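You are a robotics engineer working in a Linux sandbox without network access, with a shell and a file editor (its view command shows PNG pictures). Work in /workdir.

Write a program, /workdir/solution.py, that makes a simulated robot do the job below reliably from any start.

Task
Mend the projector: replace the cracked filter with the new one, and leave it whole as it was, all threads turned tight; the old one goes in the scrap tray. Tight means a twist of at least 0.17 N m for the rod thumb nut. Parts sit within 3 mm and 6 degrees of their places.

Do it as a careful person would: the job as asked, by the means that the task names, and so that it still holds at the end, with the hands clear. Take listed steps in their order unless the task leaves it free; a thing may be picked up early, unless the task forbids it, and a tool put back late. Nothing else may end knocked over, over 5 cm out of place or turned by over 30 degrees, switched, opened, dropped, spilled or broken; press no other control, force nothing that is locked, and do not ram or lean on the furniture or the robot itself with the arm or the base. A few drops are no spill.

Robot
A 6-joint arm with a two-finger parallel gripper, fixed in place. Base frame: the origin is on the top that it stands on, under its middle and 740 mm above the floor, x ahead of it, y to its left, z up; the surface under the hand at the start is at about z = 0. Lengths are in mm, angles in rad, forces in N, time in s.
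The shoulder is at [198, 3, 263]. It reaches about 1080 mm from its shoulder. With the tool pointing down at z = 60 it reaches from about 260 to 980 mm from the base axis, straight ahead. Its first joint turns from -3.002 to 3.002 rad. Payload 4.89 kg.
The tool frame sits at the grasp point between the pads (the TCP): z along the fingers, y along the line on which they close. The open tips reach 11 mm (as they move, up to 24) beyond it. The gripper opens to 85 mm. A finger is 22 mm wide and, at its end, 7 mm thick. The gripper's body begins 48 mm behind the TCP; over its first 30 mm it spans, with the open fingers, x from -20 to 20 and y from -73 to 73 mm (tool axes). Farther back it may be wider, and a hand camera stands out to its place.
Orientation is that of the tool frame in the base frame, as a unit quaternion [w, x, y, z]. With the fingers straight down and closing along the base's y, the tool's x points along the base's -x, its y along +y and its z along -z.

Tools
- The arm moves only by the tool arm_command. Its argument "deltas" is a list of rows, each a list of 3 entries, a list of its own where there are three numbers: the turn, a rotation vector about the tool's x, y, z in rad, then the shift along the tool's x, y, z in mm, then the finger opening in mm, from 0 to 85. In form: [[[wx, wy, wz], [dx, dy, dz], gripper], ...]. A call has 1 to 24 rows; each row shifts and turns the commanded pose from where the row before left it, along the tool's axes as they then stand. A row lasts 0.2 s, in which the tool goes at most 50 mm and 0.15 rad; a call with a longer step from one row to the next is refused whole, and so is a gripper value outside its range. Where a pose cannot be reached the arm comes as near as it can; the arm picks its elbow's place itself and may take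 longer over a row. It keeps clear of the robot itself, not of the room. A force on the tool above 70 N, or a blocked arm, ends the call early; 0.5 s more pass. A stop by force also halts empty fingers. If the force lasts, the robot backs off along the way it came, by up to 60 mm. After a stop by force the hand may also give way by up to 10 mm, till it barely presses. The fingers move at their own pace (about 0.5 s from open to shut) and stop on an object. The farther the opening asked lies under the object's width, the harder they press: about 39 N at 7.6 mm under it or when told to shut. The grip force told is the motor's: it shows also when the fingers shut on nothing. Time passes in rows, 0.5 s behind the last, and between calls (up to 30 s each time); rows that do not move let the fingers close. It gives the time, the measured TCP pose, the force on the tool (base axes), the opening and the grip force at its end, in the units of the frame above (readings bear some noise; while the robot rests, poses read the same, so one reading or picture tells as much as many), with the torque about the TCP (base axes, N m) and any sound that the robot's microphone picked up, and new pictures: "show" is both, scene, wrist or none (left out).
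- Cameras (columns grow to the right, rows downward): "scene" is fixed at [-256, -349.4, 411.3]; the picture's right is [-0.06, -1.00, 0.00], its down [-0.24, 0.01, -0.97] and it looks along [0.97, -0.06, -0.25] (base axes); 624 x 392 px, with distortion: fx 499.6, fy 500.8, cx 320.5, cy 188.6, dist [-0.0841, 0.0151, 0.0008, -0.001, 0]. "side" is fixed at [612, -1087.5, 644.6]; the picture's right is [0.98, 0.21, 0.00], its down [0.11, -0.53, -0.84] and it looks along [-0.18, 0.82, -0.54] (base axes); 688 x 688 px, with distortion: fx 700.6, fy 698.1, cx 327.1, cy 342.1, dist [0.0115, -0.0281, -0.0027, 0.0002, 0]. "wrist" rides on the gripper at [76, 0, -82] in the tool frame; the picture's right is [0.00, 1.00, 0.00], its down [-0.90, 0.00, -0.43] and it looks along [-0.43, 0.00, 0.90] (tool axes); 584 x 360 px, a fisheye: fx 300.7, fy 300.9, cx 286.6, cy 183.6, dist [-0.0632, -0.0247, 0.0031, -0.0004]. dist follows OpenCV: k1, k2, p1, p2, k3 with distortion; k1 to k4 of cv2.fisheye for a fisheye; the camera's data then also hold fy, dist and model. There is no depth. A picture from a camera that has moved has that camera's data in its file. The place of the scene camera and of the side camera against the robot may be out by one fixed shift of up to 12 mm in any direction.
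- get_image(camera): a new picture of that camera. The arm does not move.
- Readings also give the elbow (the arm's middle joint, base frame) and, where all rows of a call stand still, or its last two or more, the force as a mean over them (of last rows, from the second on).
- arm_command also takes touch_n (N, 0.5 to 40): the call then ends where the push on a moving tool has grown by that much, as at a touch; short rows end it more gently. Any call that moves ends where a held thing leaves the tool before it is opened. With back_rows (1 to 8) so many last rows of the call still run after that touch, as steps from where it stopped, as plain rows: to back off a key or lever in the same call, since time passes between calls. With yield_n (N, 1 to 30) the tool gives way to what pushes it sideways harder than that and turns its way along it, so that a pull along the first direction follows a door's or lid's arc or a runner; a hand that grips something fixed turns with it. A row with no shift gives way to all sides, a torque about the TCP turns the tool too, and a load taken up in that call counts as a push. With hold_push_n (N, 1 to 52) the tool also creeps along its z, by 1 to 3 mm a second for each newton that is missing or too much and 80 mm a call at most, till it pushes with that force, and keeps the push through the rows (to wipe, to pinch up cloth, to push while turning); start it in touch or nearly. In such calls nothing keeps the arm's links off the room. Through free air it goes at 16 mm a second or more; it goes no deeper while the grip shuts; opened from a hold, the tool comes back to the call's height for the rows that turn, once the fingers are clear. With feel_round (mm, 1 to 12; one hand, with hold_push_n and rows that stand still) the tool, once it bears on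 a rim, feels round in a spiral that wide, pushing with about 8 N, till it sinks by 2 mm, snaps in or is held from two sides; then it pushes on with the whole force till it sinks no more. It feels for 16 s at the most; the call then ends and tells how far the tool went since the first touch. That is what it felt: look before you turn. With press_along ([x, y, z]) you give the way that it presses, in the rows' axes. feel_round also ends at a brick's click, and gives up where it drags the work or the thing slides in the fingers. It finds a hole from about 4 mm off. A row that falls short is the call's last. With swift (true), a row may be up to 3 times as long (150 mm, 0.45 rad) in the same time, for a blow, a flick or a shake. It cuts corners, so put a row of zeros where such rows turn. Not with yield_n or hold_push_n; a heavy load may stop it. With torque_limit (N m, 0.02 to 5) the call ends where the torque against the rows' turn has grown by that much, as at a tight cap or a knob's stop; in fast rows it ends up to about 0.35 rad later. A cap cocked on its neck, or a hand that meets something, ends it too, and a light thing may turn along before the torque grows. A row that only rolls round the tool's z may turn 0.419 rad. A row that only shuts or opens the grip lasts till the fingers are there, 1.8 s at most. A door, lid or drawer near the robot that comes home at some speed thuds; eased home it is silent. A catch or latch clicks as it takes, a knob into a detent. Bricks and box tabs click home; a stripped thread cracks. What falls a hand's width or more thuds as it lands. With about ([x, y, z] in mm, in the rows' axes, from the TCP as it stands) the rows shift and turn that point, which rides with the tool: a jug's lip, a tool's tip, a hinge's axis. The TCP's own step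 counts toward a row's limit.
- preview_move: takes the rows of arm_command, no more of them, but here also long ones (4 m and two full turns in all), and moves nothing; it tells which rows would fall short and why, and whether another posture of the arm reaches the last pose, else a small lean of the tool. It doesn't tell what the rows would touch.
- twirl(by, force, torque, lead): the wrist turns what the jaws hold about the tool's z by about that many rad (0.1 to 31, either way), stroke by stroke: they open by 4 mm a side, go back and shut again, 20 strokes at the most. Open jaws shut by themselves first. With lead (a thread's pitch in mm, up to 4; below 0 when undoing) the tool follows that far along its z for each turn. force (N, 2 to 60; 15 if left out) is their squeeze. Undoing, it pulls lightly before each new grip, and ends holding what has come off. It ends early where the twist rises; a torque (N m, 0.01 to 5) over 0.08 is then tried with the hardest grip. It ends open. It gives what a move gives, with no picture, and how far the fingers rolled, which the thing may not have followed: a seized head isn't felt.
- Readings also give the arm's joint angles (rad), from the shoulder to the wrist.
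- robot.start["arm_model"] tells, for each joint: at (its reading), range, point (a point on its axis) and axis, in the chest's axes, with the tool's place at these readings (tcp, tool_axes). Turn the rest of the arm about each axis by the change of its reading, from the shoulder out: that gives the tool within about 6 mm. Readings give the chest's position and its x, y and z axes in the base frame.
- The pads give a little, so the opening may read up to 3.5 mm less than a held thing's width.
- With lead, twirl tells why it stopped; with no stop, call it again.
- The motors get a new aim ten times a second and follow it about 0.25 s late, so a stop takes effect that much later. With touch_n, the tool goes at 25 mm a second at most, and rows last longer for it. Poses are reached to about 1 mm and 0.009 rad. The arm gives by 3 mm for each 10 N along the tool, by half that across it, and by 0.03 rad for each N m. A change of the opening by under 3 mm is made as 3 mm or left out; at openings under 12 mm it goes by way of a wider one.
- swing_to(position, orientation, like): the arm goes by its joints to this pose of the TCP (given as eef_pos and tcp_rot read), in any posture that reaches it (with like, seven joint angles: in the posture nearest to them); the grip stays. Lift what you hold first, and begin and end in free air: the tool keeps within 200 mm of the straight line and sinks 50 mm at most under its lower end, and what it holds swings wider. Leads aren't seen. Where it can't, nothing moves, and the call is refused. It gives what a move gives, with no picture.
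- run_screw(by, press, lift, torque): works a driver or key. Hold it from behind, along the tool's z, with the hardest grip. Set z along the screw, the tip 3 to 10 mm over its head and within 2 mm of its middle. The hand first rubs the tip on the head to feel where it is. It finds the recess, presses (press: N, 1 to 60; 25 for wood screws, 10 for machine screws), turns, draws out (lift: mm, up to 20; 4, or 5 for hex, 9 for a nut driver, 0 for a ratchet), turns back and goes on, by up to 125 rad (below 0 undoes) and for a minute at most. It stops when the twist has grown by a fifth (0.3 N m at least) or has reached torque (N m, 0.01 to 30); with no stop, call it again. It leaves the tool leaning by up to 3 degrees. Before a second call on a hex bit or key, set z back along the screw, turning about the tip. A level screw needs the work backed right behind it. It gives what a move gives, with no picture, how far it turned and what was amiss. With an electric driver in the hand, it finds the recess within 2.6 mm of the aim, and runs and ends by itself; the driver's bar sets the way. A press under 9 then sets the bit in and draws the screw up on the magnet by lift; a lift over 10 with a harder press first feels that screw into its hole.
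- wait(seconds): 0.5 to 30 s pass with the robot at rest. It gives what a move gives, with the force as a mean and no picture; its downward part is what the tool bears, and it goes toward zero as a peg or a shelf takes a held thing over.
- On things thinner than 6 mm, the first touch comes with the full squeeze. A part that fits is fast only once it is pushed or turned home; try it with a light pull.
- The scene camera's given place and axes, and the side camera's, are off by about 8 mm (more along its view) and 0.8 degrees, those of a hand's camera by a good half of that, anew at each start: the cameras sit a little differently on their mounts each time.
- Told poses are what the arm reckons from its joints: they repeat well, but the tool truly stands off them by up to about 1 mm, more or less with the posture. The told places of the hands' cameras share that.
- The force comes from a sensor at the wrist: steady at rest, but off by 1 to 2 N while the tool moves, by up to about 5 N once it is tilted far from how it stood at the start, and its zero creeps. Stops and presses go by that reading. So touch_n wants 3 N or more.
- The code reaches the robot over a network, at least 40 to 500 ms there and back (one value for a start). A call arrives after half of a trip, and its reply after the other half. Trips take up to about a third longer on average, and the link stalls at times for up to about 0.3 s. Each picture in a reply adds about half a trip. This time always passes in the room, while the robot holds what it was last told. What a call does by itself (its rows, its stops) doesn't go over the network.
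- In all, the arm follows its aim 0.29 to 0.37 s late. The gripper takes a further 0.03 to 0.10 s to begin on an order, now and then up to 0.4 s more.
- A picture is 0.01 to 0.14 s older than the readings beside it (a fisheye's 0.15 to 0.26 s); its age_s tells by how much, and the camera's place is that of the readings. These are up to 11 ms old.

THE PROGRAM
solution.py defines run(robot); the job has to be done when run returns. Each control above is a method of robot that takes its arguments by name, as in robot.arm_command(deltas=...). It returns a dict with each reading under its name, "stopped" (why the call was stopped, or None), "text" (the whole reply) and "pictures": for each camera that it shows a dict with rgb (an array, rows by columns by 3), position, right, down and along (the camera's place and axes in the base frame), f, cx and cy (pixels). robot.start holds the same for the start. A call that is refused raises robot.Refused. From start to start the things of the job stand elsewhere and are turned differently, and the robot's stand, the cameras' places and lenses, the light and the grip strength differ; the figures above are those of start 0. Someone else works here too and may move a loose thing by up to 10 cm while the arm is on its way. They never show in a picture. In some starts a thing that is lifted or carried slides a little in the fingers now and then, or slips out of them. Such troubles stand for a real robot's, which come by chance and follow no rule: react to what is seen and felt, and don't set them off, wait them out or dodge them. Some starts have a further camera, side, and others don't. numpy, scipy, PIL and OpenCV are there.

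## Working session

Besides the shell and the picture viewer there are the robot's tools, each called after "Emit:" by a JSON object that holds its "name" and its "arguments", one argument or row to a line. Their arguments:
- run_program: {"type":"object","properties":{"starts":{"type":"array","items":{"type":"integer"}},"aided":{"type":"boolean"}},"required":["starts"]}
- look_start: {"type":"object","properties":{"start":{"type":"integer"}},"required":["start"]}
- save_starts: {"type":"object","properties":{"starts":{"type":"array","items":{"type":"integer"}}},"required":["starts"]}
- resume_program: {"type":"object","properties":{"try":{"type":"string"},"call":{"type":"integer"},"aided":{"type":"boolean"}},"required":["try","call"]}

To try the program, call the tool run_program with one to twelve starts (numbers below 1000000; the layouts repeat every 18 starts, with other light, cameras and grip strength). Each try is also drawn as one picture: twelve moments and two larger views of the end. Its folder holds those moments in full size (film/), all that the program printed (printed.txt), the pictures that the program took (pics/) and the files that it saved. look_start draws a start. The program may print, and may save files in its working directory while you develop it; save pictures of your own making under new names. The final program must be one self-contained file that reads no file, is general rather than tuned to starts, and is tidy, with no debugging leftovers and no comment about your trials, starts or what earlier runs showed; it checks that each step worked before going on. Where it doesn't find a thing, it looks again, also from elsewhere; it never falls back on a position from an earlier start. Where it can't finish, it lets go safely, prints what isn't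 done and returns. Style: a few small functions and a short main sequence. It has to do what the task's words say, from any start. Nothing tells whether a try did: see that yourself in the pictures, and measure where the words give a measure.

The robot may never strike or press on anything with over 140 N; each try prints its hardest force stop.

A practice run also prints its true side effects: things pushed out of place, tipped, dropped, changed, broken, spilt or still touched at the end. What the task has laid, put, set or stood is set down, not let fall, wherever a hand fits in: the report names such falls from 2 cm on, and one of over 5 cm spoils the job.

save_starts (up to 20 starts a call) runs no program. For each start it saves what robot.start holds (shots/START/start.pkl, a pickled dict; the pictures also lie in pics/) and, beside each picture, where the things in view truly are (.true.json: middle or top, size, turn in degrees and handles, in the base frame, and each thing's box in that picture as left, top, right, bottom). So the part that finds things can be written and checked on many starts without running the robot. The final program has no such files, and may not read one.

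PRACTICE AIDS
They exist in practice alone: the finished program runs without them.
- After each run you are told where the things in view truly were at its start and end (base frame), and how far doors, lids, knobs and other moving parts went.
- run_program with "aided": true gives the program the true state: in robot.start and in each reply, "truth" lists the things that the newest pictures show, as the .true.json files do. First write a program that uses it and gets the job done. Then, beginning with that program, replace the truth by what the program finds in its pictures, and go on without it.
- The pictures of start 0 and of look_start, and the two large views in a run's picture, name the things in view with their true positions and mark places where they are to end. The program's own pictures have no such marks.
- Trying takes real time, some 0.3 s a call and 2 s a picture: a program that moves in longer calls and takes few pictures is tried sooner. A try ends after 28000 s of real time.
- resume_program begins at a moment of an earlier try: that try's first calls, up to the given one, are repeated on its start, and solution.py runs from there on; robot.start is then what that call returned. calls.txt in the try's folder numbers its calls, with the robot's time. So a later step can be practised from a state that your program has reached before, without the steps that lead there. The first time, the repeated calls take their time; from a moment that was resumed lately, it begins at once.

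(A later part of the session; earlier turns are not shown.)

```bash
cd /workdir; cat dev/e2.py; echo ------; cat dev/e3.py; echo ------; cat dev/lib.py; echo -----; cat dev/t7.py; echo ----; cat dev/t8.py; echo ----; cat dev/lay.py; echo; cat runs/005_start0/log.txt; ls runs/005_start0
```

```text
def _t(s, name="nut"):
    return [(t["centre"], t["yaw"], t.get("tilt")) for t in s.get("truth", []) if name in t["name"]]


def _exp(robot):
    hand = Hand(robot)
    hand.opening = 15.5
    hand.mount = np.array([-3.67, -1.16, 5.26, .00278, .0053, -.00055])
    top = hand.aim.copy()
    found = None
    for off in [(0, 0), (2, 0), (0, -2), (-2.5, 1.5), (0, 3.5), (1, 0), (-1, 0), (0, 1), (0, -1)]:
        start = top if found is None else frame((*off, 0)) @ at_height(found, top[2, 3])
        hand.settle(start)
        h = hand.feel(raised(start, -22), 5.0)
        log("off", off, "feel", h, hand.state["eef_pos"])
        if h > 10:
            hand.stay(hold_push_n=10, feel_round=4)
            hand.aim = hand.pose()
            log({k: v for k, v in hand.state.items() if k not in ("text", "truth", "pictures", "joint angles", "elbow", "chest axes", "chest position")})
        if found is None:
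            found = hand.pose()
        hand.move(at_height(hand.aim, top[2, 3]), 6)
        log("   ", in_hand(hand, NUT, frame((-2, 0, 26.2)))[:3, 3])
    hand.rise(NEAR + 10)
    spot = np.array([300.0, -590.0])
    hand.move(downward(spot, NEAR + 10, rest_heading(spot)))
    hand.look()
    hand.move(downward(spot, 70, polar(spot)[1] + np.pi + .8) @ frame(turn=(0, 1.3, 0)))
    hand.grip(40)
    hand.rise(150)
    hand.move(downward(spot, NEAR + 20, rest_heading(spot)))
    hand.look()
    log(_t(hand.state))
    log([t for t in hand.state["truth"] if "nut" in t["name"]])


def run(robot):
    _exp(_Spy(robot))
------


def _t(s, near):
    ts = [t for t in s.get("truth", []) if "nut" in t["name"]]
    t = min(ts, key=lambda t: np.linalg.norm(np.array(t["centre"][:2]) - near), default={"centre": [*near, 0]})
    log("truth", t)
    return t


def _exp(robot):
    hand = Hand(robot)
    hand.opening = 15.5
    hand.mount = np.array([-3.67, -1.16, 5.26, .00278, .0053, -.00055])
    hand.rise(NEAR + 10)
    spot = np.array([170.0, -580.0])
    rest = rest_heading(spot)
    hand.move(downward(spot, NEAR + 10, rest))
    hand.look()
    goal = grip_pose(upright(spot, 0), NUT_WIDTH, rest)
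    hand.move(raised(goal, 15))
    hand.feel(raised(goal, -5))
    hand.grip(38)
    for state, h in (("up", 9.3), ("side", 12.25), ("down", 5.8), ("side", 12.25), ("up", 9.3)):
        hand.rise(90)
        hand.move(downward(spot, 170, rest))
        hand.look()
        t = _t(hand.state, spot)
        xy = np.array(t["centre"][:2])
        for turn, z, back in ((0, 70, 0), (1.3, 70, 0), (-1.3, 70, 0), (2.6, 70, 0), (0, 70, 45), (0.7, 120, -30)):
            hand.move(downward(xy, z, rest + turn) @ frame((-back, 0, 0)))
            hand.look()
        g = min(3.5, (h - 6.15) / .906)
        hold = frame((0, 0, g - 24.4))
        take = downward(xy, h, rest) @ frame(turn=(0, -.44, 0)) @ hold
        hand.move(raised(take, 45))
        log(state, "take", hand.feel(take, 6), hand.state["joint angles"])
        hand.grip(15.5)
        log(hand.state["grip_width"])
        hand.rise(70)
        hand.look()
        put = downward(spot, 9, rest) @ frame(turn=(0, 1.05, 0)) @ hold
        hand.move(raised(put, 50))
        log("put", hand.feel(raised(put, -3), 4) - 3, hand.state["joint angles"], hand.state["elbow"])
        robot.get_image(camera="side") if "side" in robot.start["pictures"] else robot.get_image(camera="scene")
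        hand.grip(38)
    hand.rise(90)
    hand.move(downward(spot, 170, rest))
    hand.look()
    t = _t(hand.state, spot)


def run(robot):
    _exp(_Spy(robot))
------
import json, glob, cv2, numpy as np
exec(open('/workdir/dev/p1_vision.py').read())
np.set_printoptions(suppress=True, linewidth=200, precision=2)
def load(f, mount=np.zeros(6)):
    d = json.load(open(f[:-4] + '.json')); d['rgb'] = cv2.imread(f)[..., ::-1].copy()
    return View(d, np.array(mount, float))
def mount_of(run):
    import re
    l = [l for l in open(run + '/log.txt') if ' cal ' in l][-1]
    a = [np.array(x.replace(',', ' ').split(), float) for x in re.findall(r'\[(.*?)\]', l)]
    return np.r_[a[0], a[1] / 1e3], upright(a[2], 0, np.radians(float(l.split()[-2])))
def draw(view, kind, pose, half=45, k=4):
    o, px, ac, st, fall = edge_profiles(view, kind.outline, pose, 0)
    c = px.mean(0).astype(int); im = cv2.copyMakeBorder(view.lens['rgb'][..., ::-1], half, half, half, half, 0)
    im = cv2.resize(im[c[1]:c[1] + 2 * half, c[0]:c[0] + 2 * half], None, fx=k, fy=k, interpolation=cv2.INTER_CUBIC)
    for p in px: cv2.circle(im, tuple(((p - c + half + .5) * k).astype(int).tolist()), 1, (255, 0, 255), -1)
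    return im
-----
exec(open('/workdir/dev/lib.py').read())
import sys,time
for run in sys.argv[1:]:
    m,proj=mount_of(run); res={}
    for f in sorted(glob.glob(run+'/pics/*wrist.png'))[1:]:
        v=load(f,m)
        for z in (0,76):
            for mid in patches(v,FILTER,z,xy_of(proj),450 if z==0 else 25):
                t=match(v,FILTER,mid,z)
                if t: res.setdefault((z,*np.round(xy_of(t.pose)/30).astype(int)*30),[]).append(f"{f[-13:-10]}:{np.linalg.norm(v.origin-t.pose[:3,3]):.0f}mm {t.share:.2f} {is_cracked(v,t.pose):.3f}")
    print(run)
    for k,r in res.items(): print('  ',[int(x) for x in k],' | '.join(r))
----
exec(open('/workdir/dev/lib.py').read())
import sys,re
for run in sys.argv[1:]:
    m,proj=mount_of(run); print(run)
    for f in sorted(glob.glob(run+'/pics/*wrist.png'))[2:]:
        v=load(f,m); R=np.c_[v.axes[0]*0,v.axes[0],v.axes[0]*0]
        y=v.axes[0]; z=(.9*v.axes[2]-.43*v.axes[1]); z/=np.linalg.norm(z); x=np.cross(y,z)
        tool=np.eye(4); tool[:3,:3]=np.c_[x,y,z]; tool[:3,3]=v.origin-76*x+82*z
        out=[]
        for name,kind,d in (('nut',NUT,26.4),('filter',FILTER,24.3)):
            t=best(fit(v,kind,tool@frame((dx,0,d),(np.pi,0,0)),PINCHED) for dx in (-5,0,5))
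            if t:
                g=np.linalg.inv(tool@frame((0,0,d),(np.pi,0,0)))@t.pose
                out.append(f"HELD {name} {t.share:.2f} {g[:3,3]} {np.degrees(turn_of(g))}")
        if apart(tool,proj)<120 and tool[2,3]<260:
            for name,kind,seat,top in (('glass',FITTED_FILTER,raised(proj,76),37),('n0',NUT,proj@frame((-34,0,94)),13),('n1',NUT,proj@frame((34,0,94)),13)):
                t=max((fit(v,kind,raised(seat,r),THREADED) for r in range(0,top,6)),key=lambda t:t.share)
                out.append(f"{name} {t.share:.2f} {(t.pose-seat)[:3,3].round(1)}")
        if out: print(' ',f[-13:-10],' | '.join(out))
----
import pickle,json
import numpy as np, cv2
tiles=[]
for i in range(18):
    s=pickle.load(open(f'shots/{i}/start.pkl','rb'))
    seen={}
    for c in s['pictures']:
        for th in json.load(open(f'shots/{i}/pics/000_{c}.true.json'))['things']:
            seen[(th['name'],tuple(th.get('centre',th.get('top'))))]=th
    im=np.full((350,330,3),255,np.uint8)
    P=lambda p:(int((p[0]+150)/4),int((600-p[1])/4))
    cv2.circle(im,P((60,0)),15,(0,0,0),1); cv2.circle(im,P((0,-140)),7,(0,0,0),-1)
    for r in (340,880): cv2.circle(im,P((60,0)),r//4,(200,200,200),1)
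    for (n,c),th in seen.items():
        col={'new filter':(255,0,0),'cracked filter':(0,160,0),'scrap tray':(0,0,255),'projector leaflet':(120,120,120)}.get(n,(0,200,200))
        a=np.radians(th['yaw']); u=np.array([np.cos(a),np.sin(a)]); v=np.array([-u[1],u[0]])
        q=[P(np.array(c[:2])+sx*u*th['size'][0]/2+sy*v*th['size'][1]/2) for sx,sy in((1,1),(1,-1),(-1,-1),(-1,1))]
        cv2.polylines(im,[np.array(q)],True,col,1)
    cv2.putText(im,str(i),(5,20),0,.7,(0,0,0),2); cv2.rectangle(im,(0,0),(329,349),(0,0,0),1)
    tiles.append(im)
cv2.imwrite('/tmp/m.png',np.vstack([np.hstack(tiles[r:r+6]) for r in (0,6,12)]))

#19 33s cal 8 [ -2.03  -7.82 -11.79] [ 1.35 -2.55  8.59] [ 523.87 -300.31] 135.04 0.91
#19 33s spot [ 447.93 -404.33]
#26 46s grasp [ 0.17 -0.17  0.25] 24.7 [-0.8 -1.1  0.3]
#27 113s undo  -15.18 [ 547.7 -323.4  122.9]
#28 176s undo  -12.57 [ 547.4 -323.2  124.8]
#29 241s undo  -12.57 [ 548.  -323.5  126. ]
#30 258s undo it has come off its thread and is still held -3.14 [ 549.  -325.5  131.5]
#33 262s in hand [-1.41  0.06 26.35] [0. 0. 0.] 0.86 was [ 0.    0.   26.35]
#33 262s in hand [-2.71  0.18 27.25] [-0.33  3.51  0.03] 0.89 was [ 0.    0.   26.35]
#38 273s set down -0.45 24.5
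#40 276s spot [ 409.82 -196.28]
#50 289s grasp [-0.42  0.28  0.15] 24.7 [-2.  -1.6  1. ]
#51 356s undo  -15.18 [ 499.4 -275.3  122.8]
#52 418s undo  -12.57 [ 499.9 -275.3  124.4]
#53 479s undo it has come off its thread and is still held -12.57 [ 500.1 -276.1  131. ]
#56 483s in hand [ 0.58  0.   26.35] [ 0.  0. -0.] 0.88 was [ 0.    0.   26.35]
#56 483s in hand [-0.8   0.02 27.32] [-0.06  3.81  0.01] 0.89 was [ 0.    0.   26.35]
#61 494s set down -0.55 24.5
#67 504s found scrap tray [ 676.39 -375.21] 135.06
#74 514s grasp [ 0.13 -0.19  0.1 ] 43.9 [-0.4  0.   0.2]
#75 517s lift -0.45 [ 0.   0.1 -1.4]
#77 519s in hand [ 0.6   0.14 24.3 ] [0.   0.   0.37] 0.89 was [ 0.   0.  24.3]
#77 519s in hand [-0.67  0.24 25.51] [-0.37  1.32  0.37] 0.92 was [ 0.   0.  24.3]
#81 525s tray [-4.08] [ 0.4  -0.58] 0.69
#85 532s set down 0.3 43.9
#92 545s found new filter [ 531.92 -508.66] 64.18
#92 545s rooms [20. 20.]
#97 554s hover [0.18 0.24] 0.98
#99 558s grasp [0.2  0.32 1.1 ] 43.9 [ 0.1 -0.3  1.1]
#105 568s in hand [-0.39  0.05 25.4 ] [-0.    0.    0.21] 0.76 was [-0.4   0.01 25.4 ]
#105 568s in hand [-1.7   0.18 26.63] [-0.59  1.52  0.24] 0.9 was [-0.4   0.01 25.4 ]
#107 572s filter on 0.0 [-0.37 -0.04] [ 0.5 -0.6  0.7]
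#114 581s found nut [ 448.86 -405.12] -13.9
#114 581s rooms [20. 20. 20. 20. 12. 20. 20.]
#119 588s hover [0. 0.] 0.0
#125 596s found nut [ 392.2  -324.52] 0.0
#125 596s rooms [20.  8. 20. 12. 20. 20. -0.]
#130 603s hover [-0.12  0.6 ] 0.89
#132 608s grasp [0.21 0.12 0.85] 24.5 [ 1.  -0.3  0.9]
#138 616s in hand [-0.2   0.08 27.2 ] [ 0. -0. -0.] 0.84 was [ 0.08 -0.34 27.2 ]
#138 616s in hand [-1.65  0.11 28.58] [-0.13  1.08  0.  ] 0.91 was [ 0.08 -0.34 27.2 ]
#141 620s nut on 5.9 [ 0.06 -0.35] [0.2 0.  1.1]
#142 688s do up  18.33 [ 546.8 -324.2  124. ] [ 0.04 -0.01  0.03]
#143 750s do up  15.71 [ 546.6 -324.   120.9] [-0.02  0.    0.  ]
#144 788s do up the twist at the wrist rose to the torque asked for 4.17 [ 549.8 -325.9  118.6] [-0.05 -0.07  0.02]
#147 791s nut now [ 0.35 -0.4  -0.64] 0.95
#152 798s found nut [ 409.2  -195.59] 16.5
#152 798s rooms [-0.    3.99 20.   20.   -4.03 20.   12.  ]
#156 804s hover [-0.38  0.73] 0.97
#158 809s grasp [ 0.28  0.66 -0.45] 25.2 [0.4 0.6 0.9]
#164 818s in hand [-0.87  0.2  25.9 ] [-0. -0. -0.] 0.81 was [-0.63 -0.58 25.9 ]
#164 818s in hand [-4.05  0.21 28.83] [-0.12  2.95  0.01] 0.92 was [-0.63 -0.58 25.9 ]
#169 823s nut on 5.5 [0.13 0.08] [-0.4  0.   0.5]
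#170 888s do up  18.33 [ 498.7 -276.4  121.8] [-0.01  0.01  0.02]
#171 951s do up  15.71 [ 498.9 -276.1  118.8] [0.01 0.   0.03]
#172 987s do up the twist at the wrist rose to the torque asked for 3.96 [ 500.9 -277.1  118.4] [-0.09  0.03  0.01]
#175 990s nut now [ 0.53 -0.12 -0.86] 0.93
calls.txt
film
film.png
log.txt
pics
printed.txt
solution.py
trace.txt
```

```bash
cd /workdir; for s in 1 5 10 11 17; do echo == $s; cat runs/005_start$s/log.txt; done; ls shots; cat shots/0/pics/*.true.json | head -80
```

```text
== 1
#20 29s cal 8 [ 0.65  0.04 14.3 ] [-3.65  2.86 -0.28] [419.03 -54.41] 135.08 0.87
#20 29s spot [ 493.1  -238.42]
#30 43s grasp [0.1  0.52 0.25] 24.4 [1.4 1.1 0.3]
#31 108s undo  -15.18 [443.1 -78.5 123.4]
#32 183s undo  -15.71 [443.6 -78.3 125.6]
#33 245s undo  -12.57 [443.5 -78.6 127.5]
#34 262s undo it has come off its thread and is still held -3.14 [443.1 -77.9 132.1]
#37 266s in hand [ 0.62 -0.12 26.35] [ 0. -0. -0.] 0.66 was [ 0.    0.   26.35]
#37 266s in hand [-1.35 -0.05 28.14] [-0.43  2.46  0.03] 0.78 was [ 0.    0.   26.35]
#42 277s set down 2.85 24.4
#44 279s spot [394.95  99.59]
#51 289s grasp [-0.05  0.61 -0.15] 24.8 [0.4 1.9 1.5]
#52 354s undo  -15.18 [394.8 -30.2 122.1]
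#53 427s undo  -15.71 [395.3 -29.8 124.6]
#54 490s undo  -12.57 [395.2 -30.  127.3]
#55 507s undo it has come off its thread and is still held -3.14 [395.3 -29.7 131.9]
#58 511s in hand [ 0.88  0.1  26.35] [-0. -0. -0.] 0.77 was [ 0.    0.   26.35]
#58 511s in hand [-0.37  0.12 27.31] [-0.16  2.91  0.01] 0.82 was [ 0.    0.   26.35]
#63 521s set down 0.55 24.4
#69 530s found scrap tray [ 570.86 -129.14] 134.96
#78 542s grasp [ 0.27 -0.29  0.  ] 43.9 [-0.2 -0.1  0.2]
#79 545s lift -0.9 [-0.1  0.4 -1.3]
#81 547s in hand [ 0.8  -0.14 24.3 ] [ 0.   -0.   -0.08] 0.78 was [ 0.   0.  24.3]
#81 547s in hand [-0.11 -0.08 25.32] [-0.22  0.78  0.  ] 0.9 was [ 0.   0.  24.3]
#85 553s tray [-4.03] [ 0.66 -0.19] 0.58
#89 559s set down -0.1 43.9
#96 571s found new filter [ 367.82 -244.47] 60.86
#96 571s rooms [20.    3.99]
#101 579s hover [0.26 0.48] 0.94
#103 583s grasp [ 1.31 -0.51  0.9 ] 43.9 [ 0.6 -0.4  0.3]
#109 593s in hand [-0.44 -0.12 25.2 ] [-0.    0.    0.08] 0.82 was [-0.18 -1.44 25.2 ]
#109 593s in hand [-0.95 -0.12 25.61] [0.04 0.78 0.19] 0.85 was [-0.18 -1.44 25.2 ]
#114 600s filter on 0.0 [0.09 0.32] [-0.5  0.1  0.8]
#121 609s found nut [ 492.71 -239.58] 13.96
#121 609s rooms [20. 20. 20. 20. 20. 20. 20.]
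#126 616s hover [0.02 0.24] 0.95
#128 621s grasp [ 0.27 -0.56  0.25] 24.4 [-0.3  0.2  0.1]
#134 629s in hand [ 1.   -0.34 26.6 ] [-0.  0. -0.] 0.69 was [ 0.61  0.14 26.6 ]
#134 629s in hand [-0.45 -0.32 27.81] [-0.19  2.79  0.01] 0.8 was [ 0.61  0.14 26.6 ]
#136 632s nut on 5.9 [-0.13 -0.24] [-0.3  0.3  0.7]
#137 695s do up  18.33 [443.6 -78.  125. ] [-0.06 -0.18 -0.02]
#138 756s do up  15.71 [443.5 -78.3 122. ] [-0.17 -0.05 -0.01]
#139 790s do up the twist at the wrist rose to the torque asked for 4.0 [443.5 -78.2 121.6] [-0.08 -0.04  0.  ]
#142 793s nut now [ 0.11 -0.07 -0.05] 0.9
#147 800s found nut [394.45  99.27] -11.07
#147 800s rooms [ 8.   11.99 -4.03  7.99 -4.08 -4.03 -4.03]
#151 810s hover [-0.01 -0.13] 0.96
#153 814s grasp [-0.04  0.57 -0.95] 24.8 [0.4 0.4 0.7]
#159 823s in hand [-0.37 -0.37 25.4 ] [ 0.  0. -0.] 0.8 was [ 0.21 -0.63 25.4 ]
#159 823s in hand [-2.   -0.38 26.89] [ 0.02  1.76 -0.  ] 0.81 was [ 0.21 -0.63 25.4 ]
#161 826s nut on 6.0 [ 0.3  -0.39] [-0.8  0.2  1. ]
#162 891s do up  18.33 [394.6 -29.9 121.6] [-0.15 -0.09 -0.01]
#163 952s do up  15.71 [395.3 -30.1 118.7] [-0.12 -0.1  -0.02]
#164 989s do up the twist at the wrist rose to the torque asked for 4.33 [395.  -30.2 117.1] [-0.12 -0.09 -0.03]
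#167 992s nut now [ 0.15 -0.17 -0.15] 0.88
== 5
#20 30s cal 8 [-3.67 -1.16  5.26] [ 2.78  5.3  -0.55] [ 258.07 -284.51] 89.96 0.89
#20 30s spot [ 338.05 -558.51]
#27 42s grasp [-0.05  0.21  0.35] 24.4 [ 1.1 -0.9  0.3]
#28 110s undo  -15.18 [ 258.2 -318.4  123.9]
#29 186s undo  -15.71 [ 258.  -319.   125.4]
#30 232s undo it has come off its thread and is still held -9.43 [ 258.3 -318.7  131.1]
#33 235s in hand [-0.81 -0.22 26.35] [-0.  0.  0.] 0.72 was [ 0.    0.   26.35]
#33 235s in hand [-1.76  0.04 26.97] [-1.35  2.88  0.04] 0.79 was [ 0.    0.   26.35]
#38 246s set down 5.75 24.8
#40 248s spot [ 148.1  -330.51]
#50 261s grasp [ 0.   -0.79  0.35] 24.8 [ 1.4 -0.7  0.2]
#51 328s undo  -15.18 [ 258.2 -250.9  122.6]
#52 405s undo  -15.71 [ 257.9 -250.7  125. ]
#53 451s undo it has come off its thread and is still held -9.43 [ 258.4 -250.9  131. ]
#56 454s in hand [-1.11  0.2  26.35] [-0. -0.  0.] 0.73 was [ 0.    0.   26.35]
#56 454s in hand [-2.11  0.49 26.8 ] [-1.65  4.79  0.07] 0.78 was [ 0.    0.   26.35]
#61 466s set down -0.95 24.4
#67 474s found scrap tray [ 208.92 -445.02] 171.99
#74 484s grasp [-0.27  0.11  0.4 ] 44.0 [0.6 0.2 0.1]
#75 488s lift -0.95 [ 0.9 -0.5 -1.4]
#77 489s in hand [ 0.77  0.33 24.3 ] [ 0.    0.   -0.01] 0.81 was [ 0.   0.  24.3]
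#77 489s in hand [-0.39  0.41 25.62] [0.02 0.93 0.01] 0.88 was [ 0.   0.  24.3]
#81 497s tray [20. 20.] [1.66 0.3 ] 0.65
#84 500s set down 0.4 44.0
#91 513s found new filter [  79.37 -403.31] 0.51
#91 513s rooms [20. 20.]
#96 522s hover [0.37 0.19] 0.89
#98 526s grasp [-1.35 -0.17 -0.7 ] 44.0 [ 0.  -0.9 -0.1]
#102 532s in hand [ 0.98 -0.55 23.6 ] [ 0.    0.   -0.16] 0.76 was [ 1.4  -0.16 23.6 ]
#102 532s in hand [ 0.37 -0.51 24.19] [-0.01  0.65 -0.16] 0.78 was [ 1.4  -0.16 23.6 ]
#107 541s filter on -0.1 [-0.42 -0.11] [0.8 0.2 1.1]
#114 550s found nut [ 338.17 -558.23] -12.74
#114 550s rooms [-4.03 -4.05 -4.05 -4.1  -4.1  -4.18 -4.13]
#118 560s hover [-0.2   0.33] 0.97
#120 565s grasp [ 0.24  1.   -0.15] 24.8 [ 0.8 -0.8  0.3]
#126 574s in hand [-2.23  0.44 26.2 ] [-0.  0.  0.] 0.82 was [-0.88 -0.59 26.2 ]
#126 574s in hand [-3.12  0.48 26.7 ] [-0.2   3.23  0.02] 0.86 was [-0.88 -0.59 26.2 ]
#131 579s nut on 15.9 [ 0.01 -0.59] [ 0.7 -0.8 -0.6]
#132 598s SOUND {'heard': 'thud, thud'}
#132 598s do up the grip shut on nothing 2.62 [ 256.6 -316.4  136.9] [0.06 0.09 0.03]
#135 601s nut now [-21.06  25.23  50.07] 0.09
#140 608s found nut [ 148.29 -333.09] 13.95
#140 608s rooms [ 4.    8.   16.   20.   -4.03 20.   20.  ]
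#145 616s hover [-0.21 -0.02] 0.95
#147 621s grasp [-0.08  0.01  0.35] 24.8 [ 0.5 -0.7  0.7]
#149 623s STOP stopped in row 1: the held thing left the tool; the commanded pose is now the measured one [ 148.4 -332.4   71.8]
#150 624s STOP stopped in row 1: the held thing left the tool; the commanded pose is now the measured one [ 148.  -332.5  111. ]
#151 625s in hand [-0.19  0.   26.7 ] [0. 0. 0.] 0.0 was [-0.19  0.   26.7 ]
#151 625s in hand [-0.19  0.   26.7 ] [0. 0. 0.] 0.0 was [-0.19  0.   26.7 ]
#153 629s nut on 0.2 [-0.15 -0.27] [ 0.4 -0.5  0.6]
#154 674s do up the twist at the wrist rose to the torque asked for 3.67 [ 258.2 -251.   120.8] [0.05 0.13 0.04]
#157 677s nut now [-35.24  33.22  79.42] 0.08
== 10
#19 30s cal 8 [3.15 0.65 2.32] [-7.13  1.21  0.94] [ 158.45 -384.9 ] 90.12 0.85
#19 30s spot [ 148.52 -568.9 ]
#26 42s grasp [-0.32 -0.    0.45] 24.9 [-4.7  2.1  3.4]
#27 109s undo  -15.18 [ 158.  -418.8  122.7]
#28 171s undo  -12.57 [ 158.4 -419.   124.4]
#29 248s undo  -15.71 [ 158.4 -419.4  126.8]
#30 266s undo it has come off its thread and is still held -3.14 [ 158.4 -419.3  131.5]
#33 270s in hand [-0.04 -0.15 26.35] [-0.  0. -0.] 0.8 was [ 0.    0.   26.35]
#33 270s in hand [-1.44 -0.22 27.52] [ 0.18  2.56 -0.01] 0.85 was [ 0.    0.   26.35]
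#38 280s set down 4.05 24.9
#40 282s spot [  68.38 -350.9 ]
#47 293s grasp [-0.18 -0.2   0.15] 24.9 [-0.8 -0.2  0.1]
#48 360s undo  -15.18 [ 158.  -350.9  123. ]
#49 422s undo  -12.57 [ 158.3 -350.7  124.9]
#50 483s undo it has come off its thread and is still held -12.57 [ 157.9 -350.7  131.8]
#53 486s in hand [-0.11 -0.06 26.35] [-0. -0. -0.] 0.78 was [ 0.    0.   26.35]
#53 486s in hand [-1.37 -0.19 27.28] [ 0.75  3.38 -0.05] 0.89 was [ 0.    0.   26.35]
#60 497s set down 312.35 24.3
#61 498s SOUND {'heard': 'thud'}
#65 502s found scrap tray [  56.44 -492.73] 42.39
#74 513s grasp [-0.55  0.6  -0.1 ] 44.1 [-0.5  0.   0.1]
#75 516s lift -0.7 [-0.4  0.  -1.9]
#77 518s in hand [-0.3   0.71 24.3 ] [-0.    0.    0.01] 0.77 was [ 0.   0.  24.3]
#77 518s in hand [-1.    0.5  25.07] [ 1.07  0.29 -0.14] 0.78 was [ 0.   0.  24.3]
#81 524s tray [20. 20.] [0.36 2.09] 0.69
#85 530s set down 6.3 44.1
#92 543s found new filter [ 189.23 -657.69] 12.58
#92 543s rooms [-4.1  -4.13]
#97 555s hover [ 0.16 -0.14] 0.97
#99 560s grasp [0.21 0.54 0.2 ] 44.1 [-0.2  0.3  0.4]
#105 569s in hand [-0.16  0.51 24.5 ] [ 0.   -0.    0.22] 0.83 was [-0.32  0.53 24.5 ]
#105 569s in hand [-0.9   0.45 25.38] [0.16 0.49 0.25] 0.88 was [-0.32  0.53 24.5 ]
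#110 575s filter on 13.5 [ 0.16 -0.16] [-0.4  0.2 -1.2]
== 11
#20 33s cal 8 [-3.63 -1.58 -1.46] [-11.24  -9.34  -5.65] [ 208.36 -283.71] 89.87 0.86
#20 33s spot [ 128.28 -417.71]
#27 46s grasp [-0.18  0.21 -0.15] 24.7 [-0.3  0.4  0.2]
#28 113s undo  -15.18 [ 208.5 -317.9  122. ]
#29 189s undo  -15.71 [ 208.  -317.8  124.3]
#30 249s undo it has come off its thread and is still held -12.57 [ 208.4 -317.7  130.6]
#33 253s in hand [-1.22 -0.17 26.35] [-0.  0.  0.] 0.88 was [ 0.    0.   26.35]
#33 253s in hand [-1.81 -0.08 26.66] [-0.44  2.18  0.02] 0.85 was [ 0.    0.   26.35]
#38 265s set down -0.75 24.5
#40 267s spot [  78.44 -339.71]
#47 278s grasp [-0.54 -0.39  0.05] 24.7 [-1.6  1.2  1.1]
#48 346s undo  -15.18 [ 208.2 -249.4  122.9]
#49 422s undo  -15.71 [ 208.2 -250.   126.1]
#50 495s undo  -10.87 [ 207.7 -250.1  127.8]
#51 516s undo it has come off its thread and is still held -4.89 [ 208.1 -250.2  132.6]
#54 519s in hand [ 0.22 -0.35 26.35] [ 0. -0. -0.] 0.65 was [ 0.    0.   26.35]
#54 519s in hand [-1.9  -0.13 28.2 ] [-1.16  3.72  0.05] 0.78 was [ 0.    0.   26.35]
#61 531s set down 305.45 24.5
#62 532s SOUND {'heard': 'thud'}
#67 540s found scrap tray [ 262.82 -444.21] 89.79
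#76 552s grasp [-0.16 -0.09 -0.2 ] 43.9 [-2.3  1.1 -0.4]
#77 555s lift -0.45 [-0.8  0.6 -2. ]
#79 557s in hand [-0.37  0.6  24.3 ] [ 0.    0.   -0.38] 0.76 was [ 0.   0.  24.3]
#79 557s in hand [-1.38  0.67 25.39] [-0.28  1.05 -0.22] 0.87 was [ 0.   0.  24.3]
#83 564s tray [-0.01] [ 0.37 -1.14] 0.69
#87 570s set down 0.1 43.9
#94 583s found new filter [ 336.26 -298.46] 90.76
#94 583s rooms [-4.36 -4.49]
#98 593s hover [0.33 0.15] 0.93
#100 598s grasp [-0.59 -0.19 -0.1 ] 43.9 [-1.1  1.2  0.6]
#106 607s in hand [ 0.27  0.63 24.2 ] [ 0.    0.   -0.33] 0.74 was [ 0.32  0.66 24.2 ]
#106 607s in hand [-0.72  0.72 25.37] [-0.02  0.6  -0.28] 0.81 was [ 0.32  0.66 24.2 ]
#111 614s filter on -0.1 [ 0.16 -0.02] [-0.8  0.6 -1.3]
#118 624s found nut [ 128.19 -417.42] -13.34
#118 624s rooms [20. 20. 20. 20. 20. 20. 20.]
#122 630s hover [-0.13 -0.13] 0.73
#124 635s grasp [ 0.84 -0.25  0.15] 24.5 [-1.1  1.  -0.2]
#130 644s in hand [-0.22  0.3  26.5 ] [ 0.  0. -0.] 0.85 was [ 0.16 -0.84 26.5 ]
#130 644s in hand [-0.91  0.45 27.03] [-0.62  1.61  0.02] 0.86 was [ 0.16 -0.84 26.5 ]
#135 650s nut on 5.8 [ 0.02 -0.2 ] [-1.8  0.  -0.3]
#136 716s do up  18.33 [ 208.  -318.   123.4] [-0.05 -0.18  0.  ]
#137 778s do up  15.71 [ 207.9 -317.8  121.2] [-0.07 -0.13 -0.01]
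#138 813s do up the twist at the wrist rose to the torque asked for 3.96 [ 208.4 -318.1  120.2] [-0.06 -0.11 -0.01]
#141 817s nut now [ 0.31 -0.3  -0.59] 0.92
#145 822s found nut [  90.05 -333.59] 1.15
#145 822s rooms [ 8.    8.   16.   20.   11.99 20.   20.  ]
#150 829s hover [ 0.95 -0.72] 0.91
#159 841s found nut [  90.52 -334.04] -0.9
#159 841s rooms [ 8.  8. 20. 20. 12. 20. 20.]
#165 849s hover [0.04 0.41] 0.92
#174 861s found nut [  90.59 -334.21] -12.49
#174 861s rooms [ 8.  8. 20. 20. 12. 20. 20.]
#179 870s hover [-0.19  0.44] 0.77
#188 881s found nut [  90.67 -334.16] 12.41
#188 881s rooms [ 8.  8. 20. 20. 12. 20. 20.]
#194 890s hover [-0.27  0.24] 0.88
#203 902s found nut [  90.36 -334.03] 11.81
#203 902s rooms [ 8.  8. 20. 20. 12. 20. 20.]
#209 912s hover [0.21 0.37] 0.82
== 17
#19 31s cal 8 [3.39 1.57 5.87] [ 7.63 -4.27  4.56] [636.04 107.3 ] 179.93 0.89
#19 31s spot [790.04 107.26]
#29 47s grasp [-0.14  0.54  0.25] 24.7 [0.6 0.3 0.5]
#30 114s undo  -15.18 [668.8 108.2 123.1]
#31 177s undo  -12.57 [669.7 107.4 124.2]
#32 240s undo  -12.57 [669.2 107.8 126.5]
#33 259s undo it has come off its thread and is still held -3.14 [669.5 107.1 131.1]
#36 262s in hand [-1.5   0.26 26.35] [-0.  0. -0.] 0.82 was [ 0.    0.   26.35]
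#36 262s in hand [-2.92  0.36 27.59] [-0.4   2.26  0.02] 0.84 was [ 0.    0.   26.35]
#41 274s set down -0.65 24.7
#43 276s spot [492.04 107.35]
#53 290s grasp [ 0.66  0.25 -0.15] 24.7 [0.5 2.3 1. ]
#54 357s undo  -15.18 [601.8 107.7 122.9]
#55 420s undo  -12.57 [601.9 107.4 124.4]
#56 483s undo  -12.57 [601.6 107.4 125.5]
#57 502s undo it has come off its thread and is still held -3.14 [601.7 107.7 131.6]
#60 505s in hand [-0.49  0.42 26.35] [-0.  0. -0.] 0.8 was [ 0.    0.   26.35]
#60 505s in hand [-1.69  0.38 27.34] [ 0.02  2.71 -0.  ] 0.77 was [ 0.    0.   26.35]
#65 516s set down -1.25 24.7
#71 526s found scrap tray [659.39 207.27] 178.42
#81 538s grasp [0.06 0.5  0.6 ] 43.9 [0.3 0.4 1.7]
#82 542s lift 0.65 [ 0.2  0.1 -0.9]
#84 544s in hand [ 0.66 -0.38 24.3 ] [ 0.    0.   -0.15] 0.74 was [ 0.   0.  24.3]
#84 544s in hand [-0.81 -0.41 25.96] [-0.24  1.37 -0.06] 0.86 was [ 0.   0.  24.3]
#88 550s tray [-4.13] [0.9  0.09] 0.67
#92 556s set down 0.8 43.9
#99 569s found new filter [933.56 160.1 ] 28.56
#99 569s rooms [-4.15 -4.38]
#105 589s hover [-0.06 -0.1 ] 0.9
#107 593s grasp [-1.5 -0.5 -0.4] 43.9 [0.7 0.4 2.5]
#111 598s in hand [-1.26 -0.44 23.9 ] [-0.    0.   -0.31] 0.65 was [-1.52 -0.22 23.9 ]
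#111 598s in hand [-1.4  -0.46 23.54] [-0.05  0.9  -0.42] 0.77 was [-1.52 -0.22 23.9 ]
#116 606s filter on 34.6 [ 0.11 -0.44] [ 0.3 -0.1 -0.6]
0
1
10
11
12
13
14
15
16
17
2
3
4
5
6
7
8
9
{"time_s": 0.0, "things": [{"name": "grating plate", "centre": [524.0, -300.0, 49.0], "size": [84.0, 44.0, 18.0], "yaw": -45.0, "tilt": 0, "foot_top_z": [40.0, 58.0], "box": [231, 279, 284, 303]}, {"name": "lens plate", "centre": [524.0, -300.0, 67.0], "size": [84.0, 44.0, 18.0], "yaw": -45.0, "tilt": 0, "foot_top_z": [58.0, 76.0], "box": [230, 270, 284, 294]}, {"name": "new filter", "centre": [532.0, -509.0, 9.0], "size": [84.0, 44.0, 18.0], "yaw": 64.0, "tilt": 0, "foot_top_z": [0.0, 18.0], "box": [350, 289, 401, 312]}, {"name": "rod thumb nut", "centre": [500.0, -276.0, 102.0], "size": [25.0, 25.0, 15.0], "yaw": -45.0, "tilt": 0, "foot_top_z": [94.0, 109.0], "box": [233, 257, 248, 270]}, {"name": "rod thumb nut", "centre": [548.0, -324.0, 102.0], "size": [25.0, 25.0, 15.0], "yaw": -45.0, "tilt": 0, "foot_top_z": [94.0, 109.0], "box": [263, 246, 278, 258]}, {"name": "cracked filter", "centre": [524.0, -300.0, 85.0], "size": [84.0, 44.0, 18.0], "yaw": -45.0, "tilt": 0, "foot_top_z": [76.0, 94.0], "box": [229, 256, 283, 284]}, {"name": "scrap tray", "top": [676.0, -375.0, 4.0], "size": [119.0, 89.0], "yaw": -45.0}]}{"time_s": 0.0, "things": [{"name": "grating plate", "centre": [524.0, -300.0, 49.0], "size": [84.0, 44.0, 18.0], "yaw": -45.0, "tilt": 0, "foot_top_z": [40.0, 58.0], "box": [352, 377, 413, 415]}, {"name": "lens plate", "centre": [524.0, -300.0, 67.0], "size": [84.0, 44.0, 18.0], "yaw": -45.0, "tilt": 0, "foot_top_z": [58.0, 76.0], "box": [352, 367, 414, 405]}, {"name": "new filter", "centre": [532.0, -509.0, 9.0], "size": [84.0, 44.0, 18.0], "yaw": 64.0, "tilt": 0, "foot_top_z":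 [0.0, 18.0], "box": [327, 490, 397, 554]}, {"name": "rod thumb nut", "centre": [500.0, -276.0, 102.0], "size": [25.0, 25.0, 15.0], "yaw": -45.0, "tilt": 0, "foot_top_z": [94.0, 109.0], "box": [361, 340, 379, 356]}, {"name": "rod thumb nut", "centre": [548.0, -324.0, 102.0], "size": [25.0, 25.0, 15.0], "yaw": -45.0, "tilt": 0, "foot_top_z": [94.0, 109.0], "box": [390, 362, 409, 379]}, {"name": "cracked filter", "centre": [524.0, -300.0, 85.0], "size": [84.0, 44.0, 18.0], "yaw": -45.0, "tilt": 0, "foot_top_z": [76.0, 94.0], "box": [353, 350, 415, 394]}, {"name": "scrap tray", "top": [676.0, -375.0, 4.0], "size": [119.0, 89.0], "yaw": -45.0}]}{"time_s": 0.0, "things": [{"name": "grating plate", "centre": [524.0, -300.0, 49.0], "size": [84.0, 44.0, 18.0], "yaw": -45.0, "tilt": 0, "foot_top_z": [40.0, 58.0], "box": [374, 253, 413, 280]}, {"name": "lens plate", "centre": [524.0, -300.0, 67.0], "size": [84.0, 44.0, 18.0], "yaw": -45.0, "tilt": 0, "foot_top_z": [58.0, 76.0]}, {"name": "new filter", "centre": [532.0, -509.0, 9.0], "size": [84.0, 44.0, 18.0], "yaw": 64.0, "tilt": 0, "foot_top_z": [0.0, 18.0], "box": [272, 249, 318, 280]}, {"name": "rod thumb nut", "centre": [500.0, -276.0, 102.0], "size": [25.0, 25.0, 15.0], "yaw": -45.0, "tilt": 0, "foot_top_z": [94.0, 109.0]}, {"name": "rod thumb nut", "centre": [548.0, -324.0, 102.0], "size": [25.0, 25.0, 15.0], "yaw": -45.0, "tilt": 0, "foot_top_z": [94.0, 109.0]}, {"name": "cracked filter", "centre": [524.0, -300.0, 85.0], "size": [84.0, 44.0, 18.0], "yaw": -45.0, "tilt": 0, "foot_top_z": [76.0, 94.0], "box": [377, 283, 386, 295]}, {"name": "scrap tray", "top": [676.0, -375.0, 4.0], "size": [119.0, 89.0], "yaw": -45.0}]}
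```

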